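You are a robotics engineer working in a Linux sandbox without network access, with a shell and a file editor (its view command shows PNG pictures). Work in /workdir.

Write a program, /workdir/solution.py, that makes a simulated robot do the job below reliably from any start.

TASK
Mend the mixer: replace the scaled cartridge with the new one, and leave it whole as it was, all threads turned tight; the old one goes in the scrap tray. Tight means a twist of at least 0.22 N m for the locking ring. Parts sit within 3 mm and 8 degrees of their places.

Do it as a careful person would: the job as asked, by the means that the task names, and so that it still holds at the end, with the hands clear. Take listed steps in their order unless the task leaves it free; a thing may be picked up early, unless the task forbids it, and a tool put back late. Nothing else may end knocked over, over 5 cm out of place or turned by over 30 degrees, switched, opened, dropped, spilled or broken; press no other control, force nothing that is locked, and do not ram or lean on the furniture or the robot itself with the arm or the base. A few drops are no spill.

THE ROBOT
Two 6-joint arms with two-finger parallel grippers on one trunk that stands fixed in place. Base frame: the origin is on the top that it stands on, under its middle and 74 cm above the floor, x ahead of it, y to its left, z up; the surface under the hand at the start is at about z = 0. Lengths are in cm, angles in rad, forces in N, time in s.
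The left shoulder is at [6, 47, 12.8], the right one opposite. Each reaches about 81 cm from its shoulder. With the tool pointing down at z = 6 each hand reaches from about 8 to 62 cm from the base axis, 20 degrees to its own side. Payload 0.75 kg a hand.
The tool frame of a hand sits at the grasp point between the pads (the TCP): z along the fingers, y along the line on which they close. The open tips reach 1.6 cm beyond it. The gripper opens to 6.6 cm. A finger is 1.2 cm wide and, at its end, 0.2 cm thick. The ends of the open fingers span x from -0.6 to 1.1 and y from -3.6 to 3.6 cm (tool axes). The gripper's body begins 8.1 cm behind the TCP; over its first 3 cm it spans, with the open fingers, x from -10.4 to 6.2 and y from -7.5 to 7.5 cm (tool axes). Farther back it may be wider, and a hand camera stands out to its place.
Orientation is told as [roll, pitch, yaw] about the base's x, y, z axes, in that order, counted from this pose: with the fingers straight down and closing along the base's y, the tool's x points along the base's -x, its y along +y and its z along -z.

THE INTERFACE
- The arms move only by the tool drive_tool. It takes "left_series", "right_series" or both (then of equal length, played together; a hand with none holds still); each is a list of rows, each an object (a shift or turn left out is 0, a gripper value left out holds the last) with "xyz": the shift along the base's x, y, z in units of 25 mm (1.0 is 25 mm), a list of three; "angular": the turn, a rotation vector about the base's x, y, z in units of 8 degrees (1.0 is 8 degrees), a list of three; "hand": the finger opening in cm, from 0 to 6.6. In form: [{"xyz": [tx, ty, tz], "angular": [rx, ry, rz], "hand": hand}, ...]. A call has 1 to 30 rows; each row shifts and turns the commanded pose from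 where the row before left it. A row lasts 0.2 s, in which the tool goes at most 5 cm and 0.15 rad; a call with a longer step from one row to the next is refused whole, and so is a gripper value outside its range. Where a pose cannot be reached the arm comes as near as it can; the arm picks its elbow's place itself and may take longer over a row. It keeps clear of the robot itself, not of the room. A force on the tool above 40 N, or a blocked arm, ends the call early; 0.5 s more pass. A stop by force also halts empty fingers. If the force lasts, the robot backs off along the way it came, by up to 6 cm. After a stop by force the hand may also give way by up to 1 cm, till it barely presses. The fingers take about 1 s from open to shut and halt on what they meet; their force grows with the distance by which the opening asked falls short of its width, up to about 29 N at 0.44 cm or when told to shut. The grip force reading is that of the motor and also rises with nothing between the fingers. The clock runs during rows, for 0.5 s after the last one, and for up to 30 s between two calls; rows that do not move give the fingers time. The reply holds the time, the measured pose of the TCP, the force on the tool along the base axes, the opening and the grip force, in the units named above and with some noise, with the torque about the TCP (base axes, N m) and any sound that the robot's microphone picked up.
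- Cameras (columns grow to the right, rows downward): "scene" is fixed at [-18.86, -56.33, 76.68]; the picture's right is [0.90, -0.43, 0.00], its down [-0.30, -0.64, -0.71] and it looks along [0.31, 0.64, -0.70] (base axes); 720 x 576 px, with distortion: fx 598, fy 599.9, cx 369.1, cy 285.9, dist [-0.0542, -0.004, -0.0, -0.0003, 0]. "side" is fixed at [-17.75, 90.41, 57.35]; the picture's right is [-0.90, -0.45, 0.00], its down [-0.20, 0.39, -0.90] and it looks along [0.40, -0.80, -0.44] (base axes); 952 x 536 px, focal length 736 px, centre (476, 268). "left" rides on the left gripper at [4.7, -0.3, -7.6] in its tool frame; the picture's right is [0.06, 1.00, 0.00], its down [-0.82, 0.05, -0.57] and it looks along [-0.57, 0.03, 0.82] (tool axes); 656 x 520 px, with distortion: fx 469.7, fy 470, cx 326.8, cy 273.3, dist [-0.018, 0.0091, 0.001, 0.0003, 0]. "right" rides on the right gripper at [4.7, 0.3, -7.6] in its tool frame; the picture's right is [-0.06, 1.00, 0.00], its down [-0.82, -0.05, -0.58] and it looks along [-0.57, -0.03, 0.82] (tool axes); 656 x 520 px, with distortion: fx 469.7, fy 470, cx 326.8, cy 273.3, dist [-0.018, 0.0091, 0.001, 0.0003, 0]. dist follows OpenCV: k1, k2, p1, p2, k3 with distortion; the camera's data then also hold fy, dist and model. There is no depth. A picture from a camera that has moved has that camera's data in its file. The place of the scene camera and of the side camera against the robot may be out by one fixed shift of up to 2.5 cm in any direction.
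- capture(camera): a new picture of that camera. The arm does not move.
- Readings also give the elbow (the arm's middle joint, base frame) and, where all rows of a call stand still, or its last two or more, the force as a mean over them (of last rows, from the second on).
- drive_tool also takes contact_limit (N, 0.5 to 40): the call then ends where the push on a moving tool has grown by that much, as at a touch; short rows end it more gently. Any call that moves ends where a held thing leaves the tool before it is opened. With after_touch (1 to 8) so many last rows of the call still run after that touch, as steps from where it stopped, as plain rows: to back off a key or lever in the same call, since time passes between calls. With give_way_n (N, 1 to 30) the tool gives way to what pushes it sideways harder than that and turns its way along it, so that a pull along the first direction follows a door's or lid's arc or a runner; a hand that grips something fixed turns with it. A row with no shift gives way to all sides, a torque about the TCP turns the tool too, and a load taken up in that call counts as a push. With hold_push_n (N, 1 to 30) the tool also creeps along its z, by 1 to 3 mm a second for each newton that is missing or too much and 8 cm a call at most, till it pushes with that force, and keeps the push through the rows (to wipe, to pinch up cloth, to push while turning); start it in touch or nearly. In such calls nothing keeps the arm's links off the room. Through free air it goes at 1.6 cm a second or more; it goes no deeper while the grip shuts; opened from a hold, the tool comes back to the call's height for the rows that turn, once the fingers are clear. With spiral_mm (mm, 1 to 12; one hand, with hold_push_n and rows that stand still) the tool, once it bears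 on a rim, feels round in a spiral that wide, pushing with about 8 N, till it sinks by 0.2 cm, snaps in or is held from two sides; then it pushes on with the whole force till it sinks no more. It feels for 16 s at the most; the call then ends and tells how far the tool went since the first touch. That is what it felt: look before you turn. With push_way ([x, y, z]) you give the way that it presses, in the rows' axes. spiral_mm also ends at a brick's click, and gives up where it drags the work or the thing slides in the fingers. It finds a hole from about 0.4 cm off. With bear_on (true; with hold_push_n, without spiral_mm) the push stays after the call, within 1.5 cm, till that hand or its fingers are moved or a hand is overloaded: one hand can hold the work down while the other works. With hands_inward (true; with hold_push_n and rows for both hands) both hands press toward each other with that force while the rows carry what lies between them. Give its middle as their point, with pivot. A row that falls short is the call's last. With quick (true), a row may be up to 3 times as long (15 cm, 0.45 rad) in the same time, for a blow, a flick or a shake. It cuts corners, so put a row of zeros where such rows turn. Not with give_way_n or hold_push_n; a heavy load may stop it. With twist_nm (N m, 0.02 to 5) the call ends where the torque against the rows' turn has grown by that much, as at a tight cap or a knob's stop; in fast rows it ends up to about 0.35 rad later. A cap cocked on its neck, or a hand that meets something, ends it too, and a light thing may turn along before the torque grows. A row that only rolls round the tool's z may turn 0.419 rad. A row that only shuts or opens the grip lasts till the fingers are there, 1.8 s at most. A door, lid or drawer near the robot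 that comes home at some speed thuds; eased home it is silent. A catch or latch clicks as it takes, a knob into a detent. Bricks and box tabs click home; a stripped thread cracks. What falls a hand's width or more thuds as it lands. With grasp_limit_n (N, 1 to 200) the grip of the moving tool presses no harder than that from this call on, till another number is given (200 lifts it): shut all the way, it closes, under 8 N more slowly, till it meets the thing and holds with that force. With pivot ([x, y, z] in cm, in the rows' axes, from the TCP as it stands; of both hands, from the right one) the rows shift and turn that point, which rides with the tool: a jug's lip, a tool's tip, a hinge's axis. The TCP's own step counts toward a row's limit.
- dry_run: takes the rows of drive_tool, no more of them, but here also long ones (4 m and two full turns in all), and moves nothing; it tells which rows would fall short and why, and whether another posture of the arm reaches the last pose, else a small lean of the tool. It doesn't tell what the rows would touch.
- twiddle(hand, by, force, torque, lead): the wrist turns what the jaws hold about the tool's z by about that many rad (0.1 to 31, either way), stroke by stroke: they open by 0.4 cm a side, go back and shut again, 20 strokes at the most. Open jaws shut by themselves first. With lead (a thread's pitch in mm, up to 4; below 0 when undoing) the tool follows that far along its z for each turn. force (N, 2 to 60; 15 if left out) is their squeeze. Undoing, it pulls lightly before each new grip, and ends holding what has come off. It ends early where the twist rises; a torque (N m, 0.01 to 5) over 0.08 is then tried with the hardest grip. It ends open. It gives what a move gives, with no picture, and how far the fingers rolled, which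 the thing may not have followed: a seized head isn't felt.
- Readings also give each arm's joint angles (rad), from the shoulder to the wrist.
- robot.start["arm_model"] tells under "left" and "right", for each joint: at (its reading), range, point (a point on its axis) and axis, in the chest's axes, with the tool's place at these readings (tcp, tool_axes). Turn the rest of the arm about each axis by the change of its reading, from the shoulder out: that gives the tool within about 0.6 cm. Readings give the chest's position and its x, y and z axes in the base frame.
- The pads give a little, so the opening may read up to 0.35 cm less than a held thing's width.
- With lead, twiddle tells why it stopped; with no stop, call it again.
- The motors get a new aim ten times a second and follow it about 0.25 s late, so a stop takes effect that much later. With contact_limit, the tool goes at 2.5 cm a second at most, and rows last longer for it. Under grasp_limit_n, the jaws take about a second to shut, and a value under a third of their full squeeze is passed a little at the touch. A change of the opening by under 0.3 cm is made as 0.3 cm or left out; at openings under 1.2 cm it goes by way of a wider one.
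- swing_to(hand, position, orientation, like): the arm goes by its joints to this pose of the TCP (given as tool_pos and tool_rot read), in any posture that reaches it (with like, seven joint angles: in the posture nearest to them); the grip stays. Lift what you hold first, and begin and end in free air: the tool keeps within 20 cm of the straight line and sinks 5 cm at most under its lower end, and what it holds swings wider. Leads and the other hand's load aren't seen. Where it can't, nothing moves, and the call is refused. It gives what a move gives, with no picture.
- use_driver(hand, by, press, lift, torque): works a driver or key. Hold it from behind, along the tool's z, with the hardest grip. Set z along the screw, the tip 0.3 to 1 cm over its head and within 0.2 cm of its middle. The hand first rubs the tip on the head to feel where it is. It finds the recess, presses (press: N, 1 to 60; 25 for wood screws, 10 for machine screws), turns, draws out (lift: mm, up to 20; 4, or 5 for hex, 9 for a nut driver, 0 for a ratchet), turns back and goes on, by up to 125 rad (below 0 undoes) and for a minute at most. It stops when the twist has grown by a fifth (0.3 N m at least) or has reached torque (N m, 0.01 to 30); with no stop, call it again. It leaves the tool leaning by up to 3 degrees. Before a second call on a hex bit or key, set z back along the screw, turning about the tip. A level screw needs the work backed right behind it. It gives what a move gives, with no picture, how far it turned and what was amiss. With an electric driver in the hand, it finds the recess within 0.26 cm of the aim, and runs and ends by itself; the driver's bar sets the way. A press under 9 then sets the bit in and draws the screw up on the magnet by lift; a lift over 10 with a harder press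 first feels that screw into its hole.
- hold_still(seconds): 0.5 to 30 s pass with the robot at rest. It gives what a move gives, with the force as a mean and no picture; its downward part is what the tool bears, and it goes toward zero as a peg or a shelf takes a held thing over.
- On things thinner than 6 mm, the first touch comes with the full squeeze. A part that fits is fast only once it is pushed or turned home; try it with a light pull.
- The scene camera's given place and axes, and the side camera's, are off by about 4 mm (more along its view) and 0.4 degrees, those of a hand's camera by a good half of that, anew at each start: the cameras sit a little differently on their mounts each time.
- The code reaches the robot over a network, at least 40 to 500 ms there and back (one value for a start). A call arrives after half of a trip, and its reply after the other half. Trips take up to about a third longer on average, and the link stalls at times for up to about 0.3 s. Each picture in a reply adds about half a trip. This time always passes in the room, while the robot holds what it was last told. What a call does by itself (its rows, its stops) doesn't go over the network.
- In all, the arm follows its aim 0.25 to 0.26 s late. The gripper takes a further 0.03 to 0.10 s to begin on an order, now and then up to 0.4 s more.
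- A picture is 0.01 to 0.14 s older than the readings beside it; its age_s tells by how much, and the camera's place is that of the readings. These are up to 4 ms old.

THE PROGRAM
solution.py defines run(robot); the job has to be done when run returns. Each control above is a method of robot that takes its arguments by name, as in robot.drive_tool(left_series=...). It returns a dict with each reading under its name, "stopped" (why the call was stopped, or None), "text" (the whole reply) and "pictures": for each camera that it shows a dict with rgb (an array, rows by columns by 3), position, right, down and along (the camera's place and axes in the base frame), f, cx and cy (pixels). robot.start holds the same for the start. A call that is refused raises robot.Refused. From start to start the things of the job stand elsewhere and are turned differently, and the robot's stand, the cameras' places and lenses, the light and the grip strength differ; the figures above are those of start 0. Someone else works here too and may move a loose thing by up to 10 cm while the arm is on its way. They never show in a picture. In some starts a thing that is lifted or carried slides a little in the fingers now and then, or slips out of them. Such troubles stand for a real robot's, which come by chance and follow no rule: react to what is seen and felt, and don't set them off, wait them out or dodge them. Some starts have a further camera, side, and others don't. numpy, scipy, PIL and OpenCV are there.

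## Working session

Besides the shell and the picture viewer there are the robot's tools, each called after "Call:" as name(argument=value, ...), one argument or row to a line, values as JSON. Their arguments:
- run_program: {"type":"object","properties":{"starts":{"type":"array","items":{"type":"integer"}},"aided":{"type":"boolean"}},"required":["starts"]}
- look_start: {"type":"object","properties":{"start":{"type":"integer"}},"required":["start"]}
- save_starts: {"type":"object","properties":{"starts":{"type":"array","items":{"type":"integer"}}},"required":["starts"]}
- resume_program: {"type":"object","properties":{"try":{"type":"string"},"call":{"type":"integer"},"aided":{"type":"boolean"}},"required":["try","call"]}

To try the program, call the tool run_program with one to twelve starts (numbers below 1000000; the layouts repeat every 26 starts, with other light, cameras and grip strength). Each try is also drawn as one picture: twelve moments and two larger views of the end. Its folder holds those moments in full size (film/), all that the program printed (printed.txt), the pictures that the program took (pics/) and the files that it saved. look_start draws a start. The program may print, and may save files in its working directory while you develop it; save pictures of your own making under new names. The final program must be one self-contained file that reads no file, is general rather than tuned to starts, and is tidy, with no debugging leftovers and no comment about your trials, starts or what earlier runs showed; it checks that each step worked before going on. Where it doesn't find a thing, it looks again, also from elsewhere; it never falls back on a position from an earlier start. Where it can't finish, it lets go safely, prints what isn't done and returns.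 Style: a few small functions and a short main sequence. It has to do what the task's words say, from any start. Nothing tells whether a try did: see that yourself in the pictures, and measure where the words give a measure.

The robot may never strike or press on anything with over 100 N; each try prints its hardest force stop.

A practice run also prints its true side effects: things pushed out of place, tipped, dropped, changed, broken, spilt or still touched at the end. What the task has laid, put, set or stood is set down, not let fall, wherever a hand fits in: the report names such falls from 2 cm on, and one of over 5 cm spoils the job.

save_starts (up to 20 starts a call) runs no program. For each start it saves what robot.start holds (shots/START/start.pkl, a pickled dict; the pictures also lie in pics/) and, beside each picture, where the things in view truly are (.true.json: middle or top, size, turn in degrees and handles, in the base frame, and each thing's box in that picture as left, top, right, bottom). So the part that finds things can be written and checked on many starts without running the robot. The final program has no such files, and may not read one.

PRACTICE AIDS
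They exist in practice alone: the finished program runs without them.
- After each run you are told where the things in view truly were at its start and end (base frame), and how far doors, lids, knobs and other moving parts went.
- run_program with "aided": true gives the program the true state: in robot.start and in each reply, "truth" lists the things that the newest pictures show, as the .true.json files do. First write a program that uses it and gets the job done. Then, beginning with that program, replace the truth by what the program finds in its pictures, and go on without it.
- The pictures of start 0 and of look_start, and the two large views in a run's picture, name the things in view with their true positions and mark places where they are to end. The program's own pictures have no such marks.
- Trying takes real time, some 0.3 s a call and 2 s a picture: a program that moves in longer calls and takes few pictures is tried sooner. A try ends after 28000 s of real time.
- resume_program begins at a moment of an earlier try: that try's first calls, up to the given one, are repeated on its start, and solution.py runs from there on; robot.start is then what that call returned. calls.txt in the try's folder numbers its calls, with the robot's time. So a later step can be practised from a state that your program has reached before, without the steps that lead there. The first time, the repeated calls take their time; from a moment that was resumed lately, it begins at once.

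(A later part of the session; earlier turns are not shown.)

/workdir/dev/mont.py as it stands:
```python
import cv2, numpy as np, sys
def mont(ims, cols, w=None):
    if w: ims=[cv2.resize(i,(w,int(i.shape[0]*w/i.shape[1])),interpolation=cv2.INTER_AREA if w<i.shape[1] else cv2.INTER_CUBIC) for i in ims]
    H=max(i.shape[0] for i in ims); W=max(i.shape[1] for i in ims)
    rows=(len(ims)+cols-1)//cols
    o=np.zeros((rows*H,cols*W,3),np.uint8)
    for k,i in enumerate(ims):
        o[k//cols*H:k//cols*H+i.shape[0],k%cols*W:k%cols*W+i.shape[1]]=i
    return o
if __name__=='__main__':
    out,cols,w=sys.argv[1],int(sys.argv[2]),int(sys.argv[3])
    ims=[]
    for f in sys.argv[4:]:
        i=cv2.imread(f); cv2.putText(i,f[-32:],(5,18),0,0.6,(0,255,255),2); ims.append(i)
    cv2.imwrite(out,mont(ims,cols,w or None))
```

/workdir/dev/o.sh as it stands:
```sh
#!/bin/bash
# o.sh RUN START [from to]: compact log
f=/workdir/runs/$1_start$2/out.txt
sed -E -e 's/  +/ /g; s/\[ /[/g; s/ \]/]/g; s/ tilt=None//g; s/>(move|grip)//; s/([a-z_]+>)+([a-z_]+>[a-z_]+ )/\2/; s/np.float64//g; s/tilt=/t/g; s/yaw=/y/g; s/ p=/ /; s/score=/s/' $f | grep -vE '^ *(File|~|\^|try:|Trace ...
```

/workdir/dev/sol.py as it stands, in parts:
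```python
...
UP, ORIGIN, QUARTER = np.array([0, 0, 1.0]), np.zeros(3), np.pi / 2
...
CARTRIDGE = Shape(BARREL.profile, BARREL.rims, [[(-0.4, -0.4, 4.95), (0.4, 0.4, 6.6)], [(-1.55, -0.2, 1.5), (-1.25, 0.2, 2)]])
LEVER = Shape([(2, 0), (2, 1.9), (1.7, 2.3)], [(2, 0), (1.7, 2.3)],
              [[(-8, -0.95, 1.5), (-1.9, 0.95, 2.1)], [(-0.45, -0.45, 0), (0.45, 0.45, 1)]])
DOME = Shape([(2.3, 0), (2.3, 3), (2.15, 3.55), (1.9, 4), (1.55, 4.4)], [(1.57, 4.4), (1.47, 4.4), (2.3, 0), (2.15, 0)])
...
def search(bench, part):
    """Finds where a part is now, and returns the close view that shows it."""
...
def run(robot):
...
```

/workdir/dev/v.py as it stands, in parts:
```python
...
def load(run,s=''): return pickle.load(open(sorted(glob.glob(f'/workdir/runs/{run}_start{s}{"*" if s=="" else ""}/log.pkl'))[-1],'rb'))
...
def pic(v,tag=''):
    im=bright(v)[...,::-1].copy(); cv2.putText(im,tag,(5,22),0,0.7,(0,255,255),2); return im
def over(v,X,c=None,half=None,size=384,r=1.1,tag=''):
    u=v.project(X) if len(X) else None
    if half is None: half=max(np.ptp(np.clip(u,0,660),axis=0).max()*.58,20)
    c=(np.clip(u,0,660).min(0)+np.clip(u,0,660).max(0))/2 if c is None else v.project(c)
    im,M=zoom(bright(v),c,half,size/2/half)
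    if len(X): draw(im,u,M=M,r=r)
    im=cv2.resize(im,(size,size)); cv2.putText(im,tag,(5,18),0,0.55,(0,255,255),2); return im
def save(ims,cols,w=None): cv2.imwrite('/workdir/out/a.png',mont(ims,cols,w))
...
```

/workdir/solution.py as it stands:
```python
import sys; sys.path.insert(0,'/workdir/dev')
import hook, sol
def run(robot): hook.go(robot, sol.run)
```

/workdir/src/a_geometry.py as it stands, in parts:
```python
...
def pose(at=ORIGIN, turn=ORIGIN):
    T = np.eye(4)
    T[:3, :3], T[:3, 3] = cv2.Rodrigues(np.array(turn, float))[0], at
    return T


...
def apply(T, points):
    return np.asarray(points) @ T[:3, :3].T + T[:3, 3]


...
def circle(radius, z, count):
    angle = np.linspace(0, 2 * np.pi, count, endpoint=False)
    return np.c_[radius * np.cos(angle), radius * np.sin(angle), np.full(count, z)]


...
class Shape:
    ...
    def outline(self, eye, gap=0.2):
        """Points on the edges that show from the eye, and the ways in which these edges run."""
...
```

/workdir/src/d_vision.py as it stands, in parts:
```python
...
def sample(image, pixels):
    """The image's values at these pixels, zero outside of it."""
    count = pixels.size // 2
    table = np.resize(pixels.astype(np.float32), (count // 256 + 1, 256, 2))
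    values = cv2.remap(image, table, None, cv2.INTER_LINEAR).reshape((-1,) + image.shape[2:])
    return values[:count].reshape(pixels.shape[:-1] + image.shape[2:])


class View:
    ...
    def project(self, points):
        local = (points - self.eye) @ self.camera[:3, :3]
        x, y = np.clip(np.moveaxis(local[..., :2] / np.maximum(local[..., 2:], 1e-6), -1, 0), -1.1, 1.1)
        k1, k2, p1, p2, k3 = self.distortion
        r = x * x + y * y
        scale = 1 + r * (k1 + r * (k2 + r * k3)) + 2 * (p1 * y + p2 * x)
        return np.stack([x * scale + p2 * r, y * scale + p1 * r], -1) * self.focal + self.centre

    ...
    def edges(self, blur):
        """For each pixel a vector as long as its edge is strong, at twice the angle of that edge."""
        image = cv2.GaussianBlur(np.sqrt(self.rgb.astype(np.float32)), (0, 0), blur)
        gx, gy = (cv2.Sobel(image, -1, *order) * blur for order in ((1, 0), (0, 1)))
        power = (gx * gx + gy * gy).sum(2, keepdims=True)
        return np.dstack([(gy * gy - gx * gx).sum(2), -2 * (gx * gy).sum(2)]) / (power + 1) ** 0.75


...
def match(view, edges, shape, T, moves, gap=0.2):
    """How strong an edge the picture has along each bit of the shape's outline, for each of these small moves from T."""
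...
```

```bash
cd /workdir; cat > dev/s.sh <<'E'
#!/bin/bash
# s.sh RUN [START]: one line per step + troubles
for d in /workdir/runs/$1_start${2:-*}; do echo "== $(basename $d)"; python3 - $d/out.txt <<'P'
import sys,re
n='';last=None;out=[]
for l in open(sys.argv[1]):
    m=re.match(r'#(\d+) (\S+) (\d+) (\w+)(>(\w+))?',l)
    if m:
        n=m.group(1)
        if 'stopped' in l and 'twist' not in l and 'torque' not in l: out.append(f"#{n} {m.group(4)}>{m.group(6)} "+re.search(r"'stopped': '(.{0,110})",l).group(1)[17:])
        if 'crack' in l: out.append(f'#{n} CRACK')
    elif re.match(r'Once|Stopped|The mixer|On with|END|Traceback|\w+Error|sol\.|DROP|NOTE',l): out.append(f'#{n} '+l.strip()[:170])
prev=None;c=0
for o in out:
    k=o.split(' ',1)[1]
    if k==prev: print(' '+o.split(' ')[0],end='')
    else: print(('\n' if prev else '')+'  '+o,end='')
    prev=k
print()
P
done
E
chmod +x dev/s.sh; dev/s.sh 022
```

```text
== 022_start0
  #53 Once more, as the handle is no longer there. #57 #61 #65 #69 #73 #90
  #375 Once more, as the left arm was held up on its way (None). #382 #383
  #386 Once more, as the right hand does not get at the scaled cartridge.
  #392 Once more, as the left arm was held up on its way (None). #393
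  #396 Once more, as the right hand does not get at the scaled cartridge. #398
  #404 Once more, as the left arm was held up on its way (None). #405 #412 #413
  #413 Stopped, as the scaled cartridge does not get to its place. Not done: scrap the scaled cartridge, refit the new cartridge, refit the locking ring, refit the heat limiter,
  #414 END real 643 calls 414
== 022_start13
  #57 Once more, as the handle is no longer there. #74 #91 #95 #112 #116 #133
  #1383 Stopped, as the shroud does not get to its place. Not done: refit the shroud, refit the handle
  #1384 END real 1053 calls 1384
== 022_start5
  #55 Once more, as the handle is no longer there.
  #455 Once more, as the locking ring has slipped out of the fingers.
  #456 Once more, as the left arm was held up on its way (None).
  #1131 Once more, as the shroud does not go home. #1619
  #1686 Stopped, as the shroud does not get to its place. Not done: refit the shroud, refit the handle
  #1687 END real 1158 calls 1687
== 022_start7
  #64 Once more, as the handle is no longer there. #68 #72 #89 #93 #110 #131 #135
  #886 Once more, as the shroud does not go home.
  #905 Once more, as the shroud is no longer there.
  #1251 Once more, as the shroud does not go home. #1448 #1711
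  #1788 Stopped, as the shroud does not get to its place. Not done: refit the shroud, refit the handle
  #1789 END real 1371 calls 1789
```

```bash
cd /workdir; W=170 dev/o.sh 022 0 48 62 | grep -v 'descend>\|steer'; echo; W=200 dev/o.sh 022 0 368 384
```

```text
#48 r 73 park>travel [-0.77 -35.59 30.63] t[0.4 0.7] y92 F=[1.6 5.2 4.5] Tz=-0.09 w=6.61 
#49 VIEW 22 survey 
 locate rtridge v0 [7.72 -9.87 -0.02] y13.9 t[-0. 0.2] up=1.0 s0.81
 locate rtridge v1 [7.92 -10.08 -0.11] y89.4 t[0. 0.1] up=1.0 s0.49
 locate rtridge v2 [7.66 -8.73 0.17] y67.5 t[0. -0.1] up=1.0 s0.49
 locate rtridge v3 [8.06 -10.17 1.32] y100.2 t[-10.2 56.4] up=0.0 s0.45
 locate rtridge v4 [10.81 -13.11 1.23] y139.6 t[-43.8 37.] up=0.0 s0.47
 locate rtridge v5 [6.91 -10.7 1.14] y74.0 t[16.1 55.] up=-0.0 s0.48
 locate rtridge v6 [7.97 -10.07 -0.1] y80.2 t[-0.1 0.1] up=1.0 s0.84
 locate rtridge v11 [0. 0. 10.2] y-0.0 t[0. 0.] up=1.0 s0.00
 locate rtridge v12 [7.95 -9.97 -0.01] y23.6 t[-0.1 0.2] up=1.0 s0.63
 locate rtridge v13 [10.27 -12.95 1.03] y103.4 t[-14.9 55.3] up=0.0 s0.37
 locate rtridge v14 [7.81 -10.21 0.02] y82.5 t[-0.1 -0.] up=1.0 s0.68
 locate rtridge v15 [19.74 2.78 1.21] y157.2 t[-52.8 22.2] up=-0.0 s0.04
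 locate rtridge v16 [4.48 -10.23 1.4] y61.8 t[27.8 50.1] up=-0.0 s0.41
 locate rtridge v17 [8. -10.02 -0.21] y10.0 t[-0.2 0.2] up=1.0 s0.83
 locate rtridge v18 [7.85 -10.01 -0.01] y13.0 t[-0.1 0.] up=1.0 s0.87
 locate rtridge v19 [0. 0. 10.2] y-0.0 t[0. 0.] up=1.0 s0.00
 locate rtridge v20 [7.83 -9.98 0.02] y7.3 t[0.1 -0.1] up=1.0 s0.88
 locate rtridge v21 [0. 0. 10.2] y-0.0 t[0. 0.] up=1.0 s0.00
 locate rtridge v22 [7.95 -9.75 -0.07] y-4.8 t[-0.1 -0.] up=1.0 s0.81
#50 l 103 look_at>travel [-0.2 2.11 21.28] t[0.1 -0.3] y-77 F=[1.5 -1.6 3.8] Tz=-0.06 w=6.61 
#51 VIEW 23 search>look_at 
 locate handle v23 [0.06 0.09 15.46] y1.0 t[-1.5 -1.9] up=1.0 s0.75
 best_grasp ((0.0), 0)
#52 l 110 reach_for>travel [-0.14 0.41 21.13] t[-0.2 1.] y1 F=[-1. 8.8 -4.2] Tz=-0.08 w=5.91 
#53 VIEW 24 take>reach_for 
 refine v24 [0.09 0.04 15.35] y-1.3 t[-1.6 -1.8] up=1.0 s0.50
Once more, as the handle is no longer there.
#54 l 114 look_at>travel [-0.49 1.5 20.75] t[-0.2 -0.] y-76 F=[3.7 -9.8 2.3] Tz=0.09 w=6.61 
#55 VIEW 25 search>look_at 
 locate handle v25 [0.05 -0.05 15.34] y1.9 t[-0.5 0.2] up=1.0 s0.74
 best_grasp ((0.0), 0)
#56 l 120 reach_for>travel [-0.3 0.45 21.81] t[-0.2 -0.2] y1 F=[-2.6 7. -3.3] Tz=-0.14 w=5.91 
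#57 VIEW 26 take>reach_for 
 refine v26 [0. -0.02 15.37] y2.3 t[-0.3 0.2] up=1.0 s0.50
Once more, as the handle is no longer there.
#58 l 124 look_at>travel [-0.31 1.44 20.76] t[0.1 0.2] y-76 F=[0.3 -6.1 0.8] Tz=0.1 w=6.61 
#59 VIEW 27 search>look_at 
 locate handle v27 [0.07 -0.06 15.31] y2.2 t[-1.2 0.3] up=1.0 s0.74
 best_grasp ((0.0), 0)
#60 l 130 reach_for>travel [0.03 0.45 21.69] t[0.1 -0.2] y2 F=[-2.9 8.1 -4.6] Tz=-0.14 w=5.91 
#61 VIEW 28 take>reach_for 
 refine v28 [0.07 -0.04 15.3] y-1.4 t[-1. 0.3] up=1.0 s0.52
Once more, as the handle is no longer there.
#62 l 134 look_at>travel [-0.22 1.49 20.7] t[-0.1 0.4] y-76 F=[1.7 -10.2 3.1] Tz=0.12 w=6.61 

#368 l 822 look_at>travel [-21.56 0.53 33.09] t[-0.3 0.1] y122 F=[1.5 5.8 -4.3] Tz=-0.08 w=6.58 {'odd': ["left hand out of reach, approached as far as the arm can: row 3 (row 3: the arm would meet the
#369 VIEW 94 guesses>look_at 
#370 l 823 look_at>travel [-21.55 0.52 33.09] t[-0.3 0.1] y122 F=[1.7 4.7 -3.3] Tz=-0.08 w=6.58 {'odd': ["left hand out of reach, approached as far as the arm can: row 2 (row 2: the arm would meet the
#371 VIEW 95 guesses>look_at 
#372 l 825 look_at>travel [-21.54 0.51 33.1] t[-0.3 0.1] y122 F=[1.3 4.1 -3.8] Tz=-0.07 w=6.58 {'odd': ["left hand out of reach, approached as far as the arm can: row 2 (row 2: the arm would meet the 
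#373 l 825 look_at>travel [-21.54 0.5 33.1] t[-0.3 0.1] y122 F=[-0.3 5.1 -2.4] Tz=-0.07 w=6.58 {'odd': ["left hand out of reach, approached as far as the arm can: row 1 (row 1: the arm would meet the 
#374 VIEW 96 guesses>look_at 
 locate rtridge v93 [-4.02 12.35 -0.02] y49.2 t[0. -0.] up=1.0 s0.49
 locate rtridge v94 [-4.74 11.9 -0.07] y49.7 t[-0.1 -0.] up=1.0 s0.38
 locate rtridge v95 [-4.74 11.93 -0.08] y43.5 t[-0.1 -0.1] up=1.0 s0.37
 locate rtridge v96 [-4.71 11.93 -0.08] y43.5 t[-0.1 -0.1] up=1.0 s0.39
#375 l 839 park>travel [-2.58 24.11 30.09] t[0.8 -0.8] y-92 F=[3. -3.8 4.2] Tz=-0.1 w=6.58 
Once more, as the left arm was held up on its way (None).
#376 l 841 park>travel [1.03 22.87 29.28] t[-0.8 0.7] y-92 F=[-4.3 3.3 -5.3] Tz=0.12 w=6.58 
#377 r 845 look_at>travel [0.46 -2.21 16.89] t[-0.5 -0.5] y78 F=[1.8 4.3 3.] Tz=0.1 w=6.61 
#378 VIEW 97 search>look_at 
 locate rtridge v97 [0.03 -0.12 10.08] y-1.5 t[0.1 1.2] up=1.0 s0.72
#379 r 852 look_at>travel [1.12 -0.19 11.81] t[0.1 -0.1] y170 F=[-2.2 -3.4 1.] Tz=-0.1 w=6.61 
#380 VIEW 98 search>look_at 
 locate rtridge v98 [-0.06 0.07 9.96] y-2.8 t[-0. -0.3] up=1.0 s0.60
#381 r 862 park>travel [-0.95 -35.94 29.77] t[0.2 0.5] y93 F=[1.8 4.3 4.5] Tz=0.13 w=6.61 
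#382 l 867 look_at>travel [22.94 4.31 19.88] t[-0.5 0.5] y168 F=[-10. 8.5 -4.2] Tz=0.1 w=6.58 
Once more, as the left arm was held up on its way (None).
#383 l 873 park>travel [-0.41 18.53 35.87] t[0.9 -1.4] y-91 F=[3.8 -4.4 6.] Tz=-0.13 w=6.58 
Once more, as the left arm was held up on its way (None).
#384 l 875 park>travel [-0.15 21.93 30.47] t[-0.3 -0.2] y-93 F=[1. -5.6 4.5] Tz=0.11 w=6.58 
```

```bash
cd /workdir; for s in 5 13; do grep -E 'locate +shroud|snap|pop' runs/022_start$s/out.txt | sed -E 's/  +/ /g' | cut -c1-170 | sed -n '1,14p'; done
```

```text
#68 l 142 remove>take>reach_for>close_on>grip p=[ 0.05 0.01 17.37] tilt=[ 0.3 -0.3] yaw=-0 F=[-2.4 3.7 1.2] Tz=0.02 w=3.9 {'heard': 'pop'} T: handle [ 0. 0. 15.25] yaw=0 
 locate shroud v31 [ 0.04 -0.03 10.3 ] yaw=-0.0 tilt=[ 0.8 -1.6] up=1.0 score=0.84
#104 l 204 remove>take>lift>move p=[ 0.23 0.07 13.11] tilt=[0.2 0.3] yaw=-0 F=[ 0.1 -1.4 -4.8] Tz=0.01 w=4.42 foot=[ 0.1 0.24 10.35] {'heard': 'pop'} T: shroud [ 0. 0.1 1
 locate shroud v34 [12.03 -9.3 -0.69] yaw=0.2 tilt=[-0.2 -0.4] up=1.0 score=0.87
 locate shroud v84 [11.99 -9.33 -0.82] yaw=0.2 tilt=[-0. -0.2] up=1.0 score=0.88
#795 l 1461 refit>put_on>goes_home>lower>push p=[-0.22 -0.03 13.37] tilt=[ 0.7 -0.1] yaw=1 F=[-1.3 2.6 20.2] Tz=0.0 w=4.42 foot=[ 0. -0.05 10.83] {'heard': 'snap'} T: shr
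 locate shroud v88 [ 0.03 -0.01 10.25] yaw=-0.0 tilt=[ 1.1 -2. ] up=1.0 score=0.85
#815 l 1491 refit>take>lift>move p=[ 0.17 -0.01 14.14] tilt=[0.2 1. ] yaw=-0 F=[ 0.5 -4.4 -7. ] Tz=0.01 w=4.42 foot=[ 0.07 0.16 11.41] {'heard': 'pop'} T: shroud [ 0. 0. 
#854 l 1537 refit>put_on>goes_home>lower>push p=[ 0.12 0.01 13.03] tilt=[ 2.3 -2.8] yaw=-0 F=[-0.8 4.3 21. ] Tz=-0.15 w=4.45 foot=[-0.01 -0.02 10.74] {'heard': 'snap'} T:
 locate shroud v92 [ 0.07 -0.04 10.3 ] yaw=-0.0 tilt=[ 0.9 -2. ] up=1.0 score=0.86
#875 l 1569 refit>take>lift>move p=[ 0.13 0.01 14.06] tilt=[-0.2 0.6] yaw=1 F=[ 2.1 -6.9 -7.9] Tz=0.08 w=4.42 foot=[ 0.07 0.19 11.38] {'heard': 'pop'} T: shroud [ 0. 0. 1
#924 l 1626 refit>put_on>goes_home>lower>push p=[ 0.09 0.03 13.02] tilt=[ 2.1 -3.4] yaw=1 F=[-1.4 4.4 23.3] Tz=-0.13 w=4.45 foot=[-0. -0. 10.78] {'heard': 'snap'} T: shro
 locate shroud v97 [ 0.03 -0.02 10.31] yaw=-0.0 tilt=[ 1.2 -1.9] up=1.0 score=0.84
#946 l 1659 refit>take>lift>move p=[ 0.18 -0. 14.03] tilt=[0.5 0.9] yaw=-0 F=[ 1.5 -6.7 -8.6] Tz=0.03 w=4.42 foot=[ 0.08 0.16 11.29] {'heard': 'pop'} T: limiter [ 0. 0. 1
#147 l 450 remove>take>lift>move p=[-0. 0.1 17.53] tilt=[-0. 0.1] yaw=-1 F=[-2.8 2.4 -5.9] Tz=0.11 w=3.89 foot=[ 0.05 0.1 15.37] {'heard': 'pop'} T: handle [ 0. 0.1 15.35
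 locate shroud v68 [ 0.05 -0.05 10.27] yaw=-0.0 tilt=[ 0.7 -1.4] up=1.0 score=0.87
#180 l 496 remove>take>lift>move p=[ 0.07 0.13 13.58] tilt=[0.4 0.1] yaw=0 F=[ 0.6 1.1 -4. ] Tz=-0.02 w=4.42 foot=[-0.09 0.13 11. ] {'heard': 'pop'} T: shroud [ 0. 0.1 11
 locate shroud v71 [12.11 -6.19 -0.81] yaw=-0.5 tilt=[ 0.1 -0.2] up=1.0 score=0.93
 locate shroud v106 [12.08 -6.12 -0.65] yaw=-0.5 tilt=[ 0.1 -0.1] up=1.0 score=0.92
#632 l 1112 refit>put_on>goes_home>lower>push p=[-0.09 0.07 13.75] tilt=[ 1.2 -0.9] yaw=0 F=[-0.1 1.7 21.4] Tz=-0.08 w=4.42 foot=[ 0.01 -0.02 11.12] {'heard': 'snap'} T: 
 locate shroud v110 [ 0.03 -0.03 10.31] yaw=-0.0 tilt=[ 1.1 -1.8] up=1.0 score=0.86
#653 l 1136 refit>take>lift>move p=[ 0.24 0.09 14.01] tilt=[0.2 0.9] yaw=0 F=[ 0.7 -4.2 -6.9] Tz=0.06 w=4.44 foot=[ 0.14 0.26 11.28] {'heard': 'pop'} T: shroud [ 0. 0. 11
#693 l 1168 refit>put_on>goes_home>lower>push p=[ 0.25 0.1 12.91] tilt=[ 2.4 -2.6] yaw=-0 F=[-2.1 3.8 20.2] Tz=-0.07 w=4.44 foot=[ 0.03 0.02 10.75] {'heard': 'snap'} T: s
 locate shroud v114 [ 0.04 -0.06 10.26] yaw=-0.0 tilt=[ 0.8 -1.5] up=1.0 score=0.85
#715 l 1192 refit>take>lift>move p=[ 0.11 0.11 14.11] tilt=[0.4 0.8] yaw=-0 F=[ 1.1 -5.7 -7.8] Tz=0.07 w=4.44 foot=[ 0.08 0.23 11.35] {'heard': 'pop'} T: shroud [ 0. 0.1 
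#754 l 1224 refit>put_on>goes_home>lower>push p=[ 0.11 0.08 13.15] tilt=[ 2.3 -3. ] yaw=0 F=[-1.6 3.6 19.9] Tz=-0.1 w=4.44 foot=[ 0.04 -0.02 10.8 ] {'heard': 'snap'} T: s
 locate shroud v118 [ 0.03 -0.05 10.28] yaw=-0.0 tilt=[ 0.9 -1.8] up=1.0 score=0.86
#777 l 1248 refit>take>lift>move p=[ 0.29 0.13 13.93] tilt=[-0.1 0.8] yaw=1 F=[ 0.5 -4.7 -7.2] Tz=0.06 w=4.44 foot=[ 0.18 0.32 11.23] {'heard': 'pop'} T: shroud [ 0. 0. 1
```

```bash
cd /workdir/dev; cat > t3.py <<'E'
from v import *
import hook
D=load('022',13); V=D['views']; ims=[]
def o(v,shape,T,tag): 
    X=apply(T,shape.outline(apply(inv(T),v.eye),.25)[0]); return over(v,X,size=440,r=1.0,tag=tag)
ims+= [o(V[68],DOME,pose(UP*10.8),'68 true'),o(V[69],DOME,pose(UP*10.8),'69 true'),o(V[70],DOME,pose(UP*10.8),'70')]
D=load('022',0); V=D['views']
ims+= [o(V[23],LEVER,pose(UP*15.3),'23'),o(V[24],LEVER,pose(UP*15.3),'24')]
i=[v.i for v in V if 'scrap' in v.tag][0]
ims+= [o(V[i],CARTRIDGE,pose(UP*10.2),str(i))]
save(ims,3)
E
python3 t3.py
```

```text
(no output)
```

View /workdir/out/a.png

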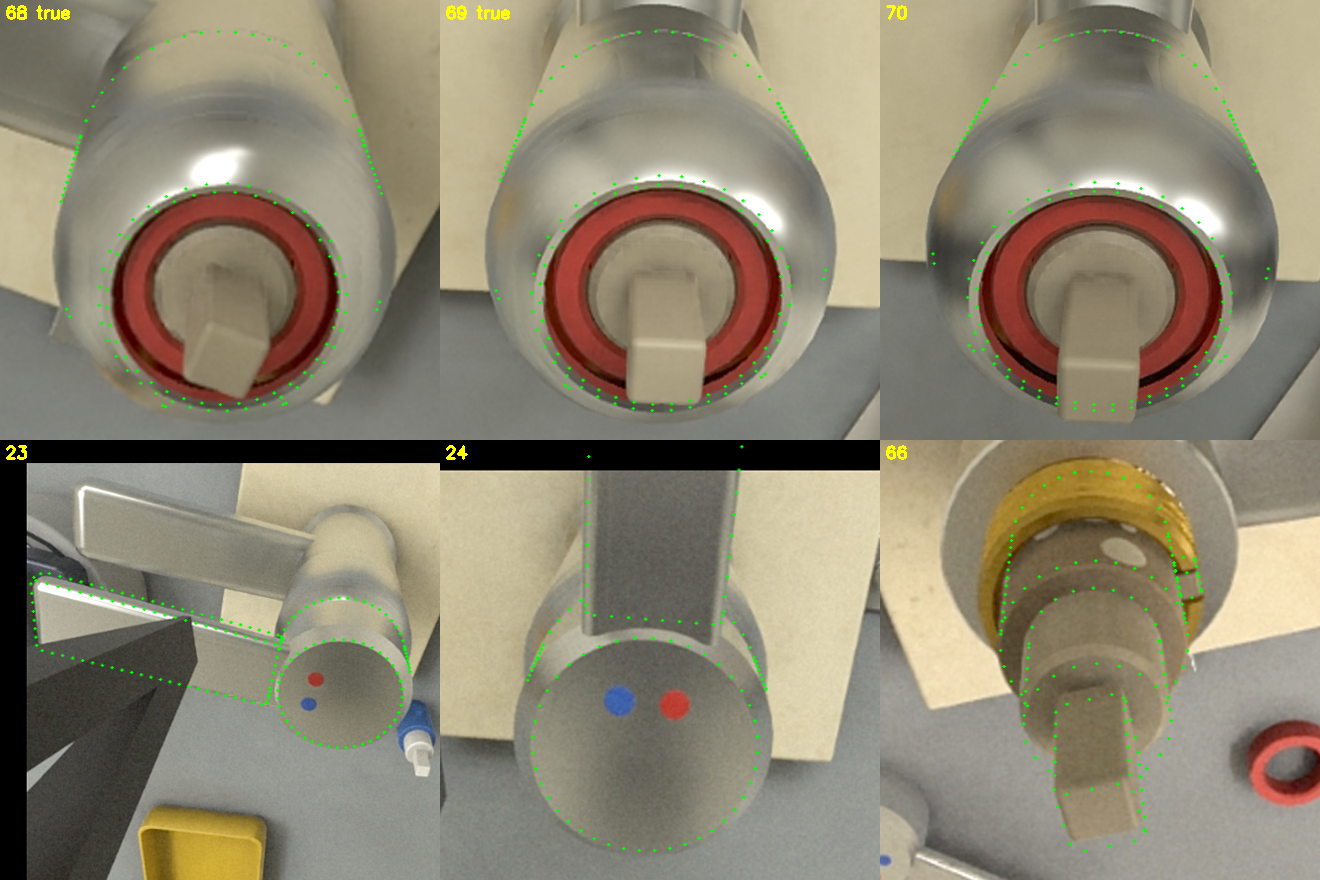

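```bash
cd /workdir/dev; cat > t4.py <<'E'
from v import *
import hook
# radial edge profile of rims on the mixer, at the true axis
def prof(views,z,rs):
    out=[]
    for r in rs:
        s=0
        for v in views:
            P=circle(r,z,90); px=v.project(P); run=v.project(P+.02*np.cross(UP,P)/r)-px; a=2*np.arctan2(run[:,1],run[:,0])
            s+=(sample(v.E,px)*np.c_[np.cos(a),np.sin(a)]).sum(1).mean()
        out.append(s/len(views))
    return np.array(out)
S={}
for s in (0,5,7,13):
    D=load('022',s)
    for f in D['fits']:
        v=D['views'][f['view']]
        if norm(f['T'][:2,3])<.5 and v.tag.startswith('remove') : v.E=v.edges(1.2); S.setdefault(round(f['shape'].height,1),[]).append(v)
for h,zs,rs in ((4.4,np.arange(14.9,15.5,.1),np.arange(1.3,1.66,.025)),(4.4,np.arange(10.6,11.1,.1),np.arange(2.15,2.45,.025)),(2.3,np.arange(17.4,17.9,.1),np.arange(1.55,1.9,.025)),(.9,np.arange(14.7,15.2,.1),np.r_[.85:1:.025,1.2:1.4:.025]),(2.8,np.arange(13.8,14.3,.1),np.r_[.85:1.05:.025,1.8:2.05:.025])):
    V=S[h][:14]; print(h,len(V),'\n r    ',rs)
    for z in zs: print(f'{z:.1f}',prof(V,z,rs).round(1))
E
python3 t4.py
```

```text
4.4 12 
 r     [1.3  1.32 1.35 1.37 1.4  1.42 1.45 1.47 1.5  1.52 1.55 1.57 1.6  1.62 1.65]
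14.9 [2.4 2.8 2.9 2.9 2.8 2.8 2.8 2.7 2.4 2.  1.7 1.4 1.2 1.1 1. ]
15.0 [2.5 2.6 2.6 2.7 3.  3.3 3.2 2.9 2.4 2.1 1.7 1.4 1.2 1.  0.9]
15.1 [2.2 2.3 2.5 2.7 3.1 3.3 3.3 3.1 2.7 2.2 1.8 1.4 1.2 1.  0.9]
15.2 [2.1 2.2 2.3 2.6 3.  3.5 3.4 3.  2.6 2.3 2.  1.6 1.2 0.9 0.6]
15.3 [1.9 2.1 2.4 2.7 3.  3.2 3.2 2.9 2.5 2.4 2.2 1.6 0.9 0.6 0.5]
15.4 [2.  2.1 2.3 2.5 2.8 2.9 2.8 2.7 2.5 2.1 1.7 1.4 1.1 0.8 0.6]
4.4 12 
 r     [2.15 2.17 2.2  2.22 2.25 2.27 2.3  2.32 2.35 2.37 2.4  2.42 2.45]
10.6 [-0.2 -0.2 -0.2 -0.2 -0.1 -0.   0.   0.  -0.  -0.1 -0.1 -0.1 -0.1]
10.7 [-0.2 -0.2 -0.2 -0.2 -0.1 -0.   0.   0.1  0.1 -0.  -0.1 -0.1 -0.1]
10.8 [-0.2 -0.2 -0.2 -0.2 -0.1 -0.   0.   0.1  0.1  0.1 -0.  -0.  -0. ]
10.9 [-0.2 -0.2 -0.2 -0.2 -0.1 -0.   0.1  0.1  0.1  0.1  0.1  0.  -0. ]
11.0 [-0.2 -0.2 -0.2 -0.1 -0.1 -0.   0.1  0.1  0.1  0.2  0.1  0.1  0. ]
2.3 14 
 r     [1.55 1.57 1.6  1.62 1.65 1.67 1.7  1.72 1.75 1.77 1.8  1.82 1.85 1.87]
17.4 [0.5 0.7 0.9 0.9 0.8 0.7 0.6 0.6 0.6 0.7 0.7 0.7 0.6 0.6]
17.5 [0.3 0.5 0.8 1.  1.1 1.  0.9 0.7 0.7 0.8 1.  0.9 0.8 0.7]
17.6 [0.  0.2 0.5 0.9 1.3 1.5 1.5 1.2 1.  0.9 0.9 0.9 0.8 0.6]
17.7 [0.  0.1 0.3 0.8 1.4 1.9 2.  1.7 1.2 0.8 0.6 0.6 0.6 0.5]
17.8 [0.2 0.3 0.5 0.8 1.2 1.6 1.8 1.7 1.3 0.9 0.5 0.4 0.4 0.4]
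0.9 12 
 r     [0.85 0.88 0.9  0.93 0.95 0.98 1.   1.2  1.22 1.25 1.27 1.3  1.32 1.35 1.37]
14.7 [2.1 2.3 2.4 2.5 2.5 2.4 2.3 0.4 0.5 0.6 0.8 1.1 1.5 1.7 1.8]
14.8 [2.2 2.6 2.8 2.7 2.6 2.4 2.2 0.2 0.4 0.7 1.  1.3 1.7 2.  2. ]
14.9 [2.  2.7 3.  2.9 2.6 2.3 2.1 0.2 0.4 0.8 1.2 1.6 1.8 2.  2. ]
15.0 [1.7 2.4 2.8 2.8 2.6 2.2 2.1 0.4 0.6 0.9 1.3 1.7 1.8 1.9 1.9]
15.1 [1.6 1.9 2.2 2.4 2.4 2.3 2.1 0.8 0.9 1.1 1.3 1.6 1.8 1.8 1.8]
2.8 12 
 r     [0.85 0.88 0.9  0.93 0.95 0.98 1.   1.03 1.05 1.8  1.82 1.85 1.87 1.9  1.92 1.95 1.97 2.   2.02]
13.8 [1.3 1.3 1.3 1.2 1.1 1.  0.8 0.6 0.5 0.3 0.5 0.8 1.1 1.4 1.8 2.2 2.5 2.5 2.2]
13.9 [1.3 1.4 1.4 1.4 1.3 1.2 1.  0.8 0.6 0.4 0.7 1.  1.4 1.7 2.1 2.3 2.4 2.3 2. ]
14.0 [1.3 1.5 1.5 1.5 1.4 1.3 1.2 1.  0.8 0.6 1.  1.3 1.7 2.  2.1 2.1 2.  1.8 1.5]
14.1 [1.2 1.4 1.5 1.6 1.5 1.4 1.3 1.2 1.  1.  1.3 1.5 1.7 1.8 1.8 1.8 1.6 1.4 1.2]
14.2 [1.1 1.3 1.5 1.6 1.6 1.6 1.5 1.3 1.1 1.2 1.3 1.4 1.5 1.4 1.4 1.4 1.3 1.1 1. ]
```

```bash
cd /workdir/dev; cat > t5.py <<'E'
from v import *
D=load('022',13); V=D['views']; ims=[]
def mask(v,w):
    m=np.zeros(v.rgb.shape[:2],np.uint8)
    for side in (-1,1):
        J=[(0.7,0,0.4,1.7),(1.7,0,1.5,-1.7),(2.8,1,2.8,-4)]
        for a,b in zip(J,J[1:]):
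            P=np.array([(x*s,side*(w/2+y),z) for x,y0,y1,z in np.linspace(a,b,5) for s in(-1,1) for y in (y0,y1)])
            cv2.fillConvexPoly(m,cv2.convexHull(np.int32(v.project(apply(v.tool,P)))),1)
    return m
sel=[V[68],V[69]]+[v for v in V if 'check_hold' in v.tag][:4]
for v in sel:
    im=pic(v,f'{v.opening}'); c,_=cv2.findContours(mask(v,v.opening),0,1); cv2.drawContours(im,c,-1,(0,255,0),2); ims.append(im)
save(ims,3,440)
E
python3 t5.py
```

```text
(no output)
```

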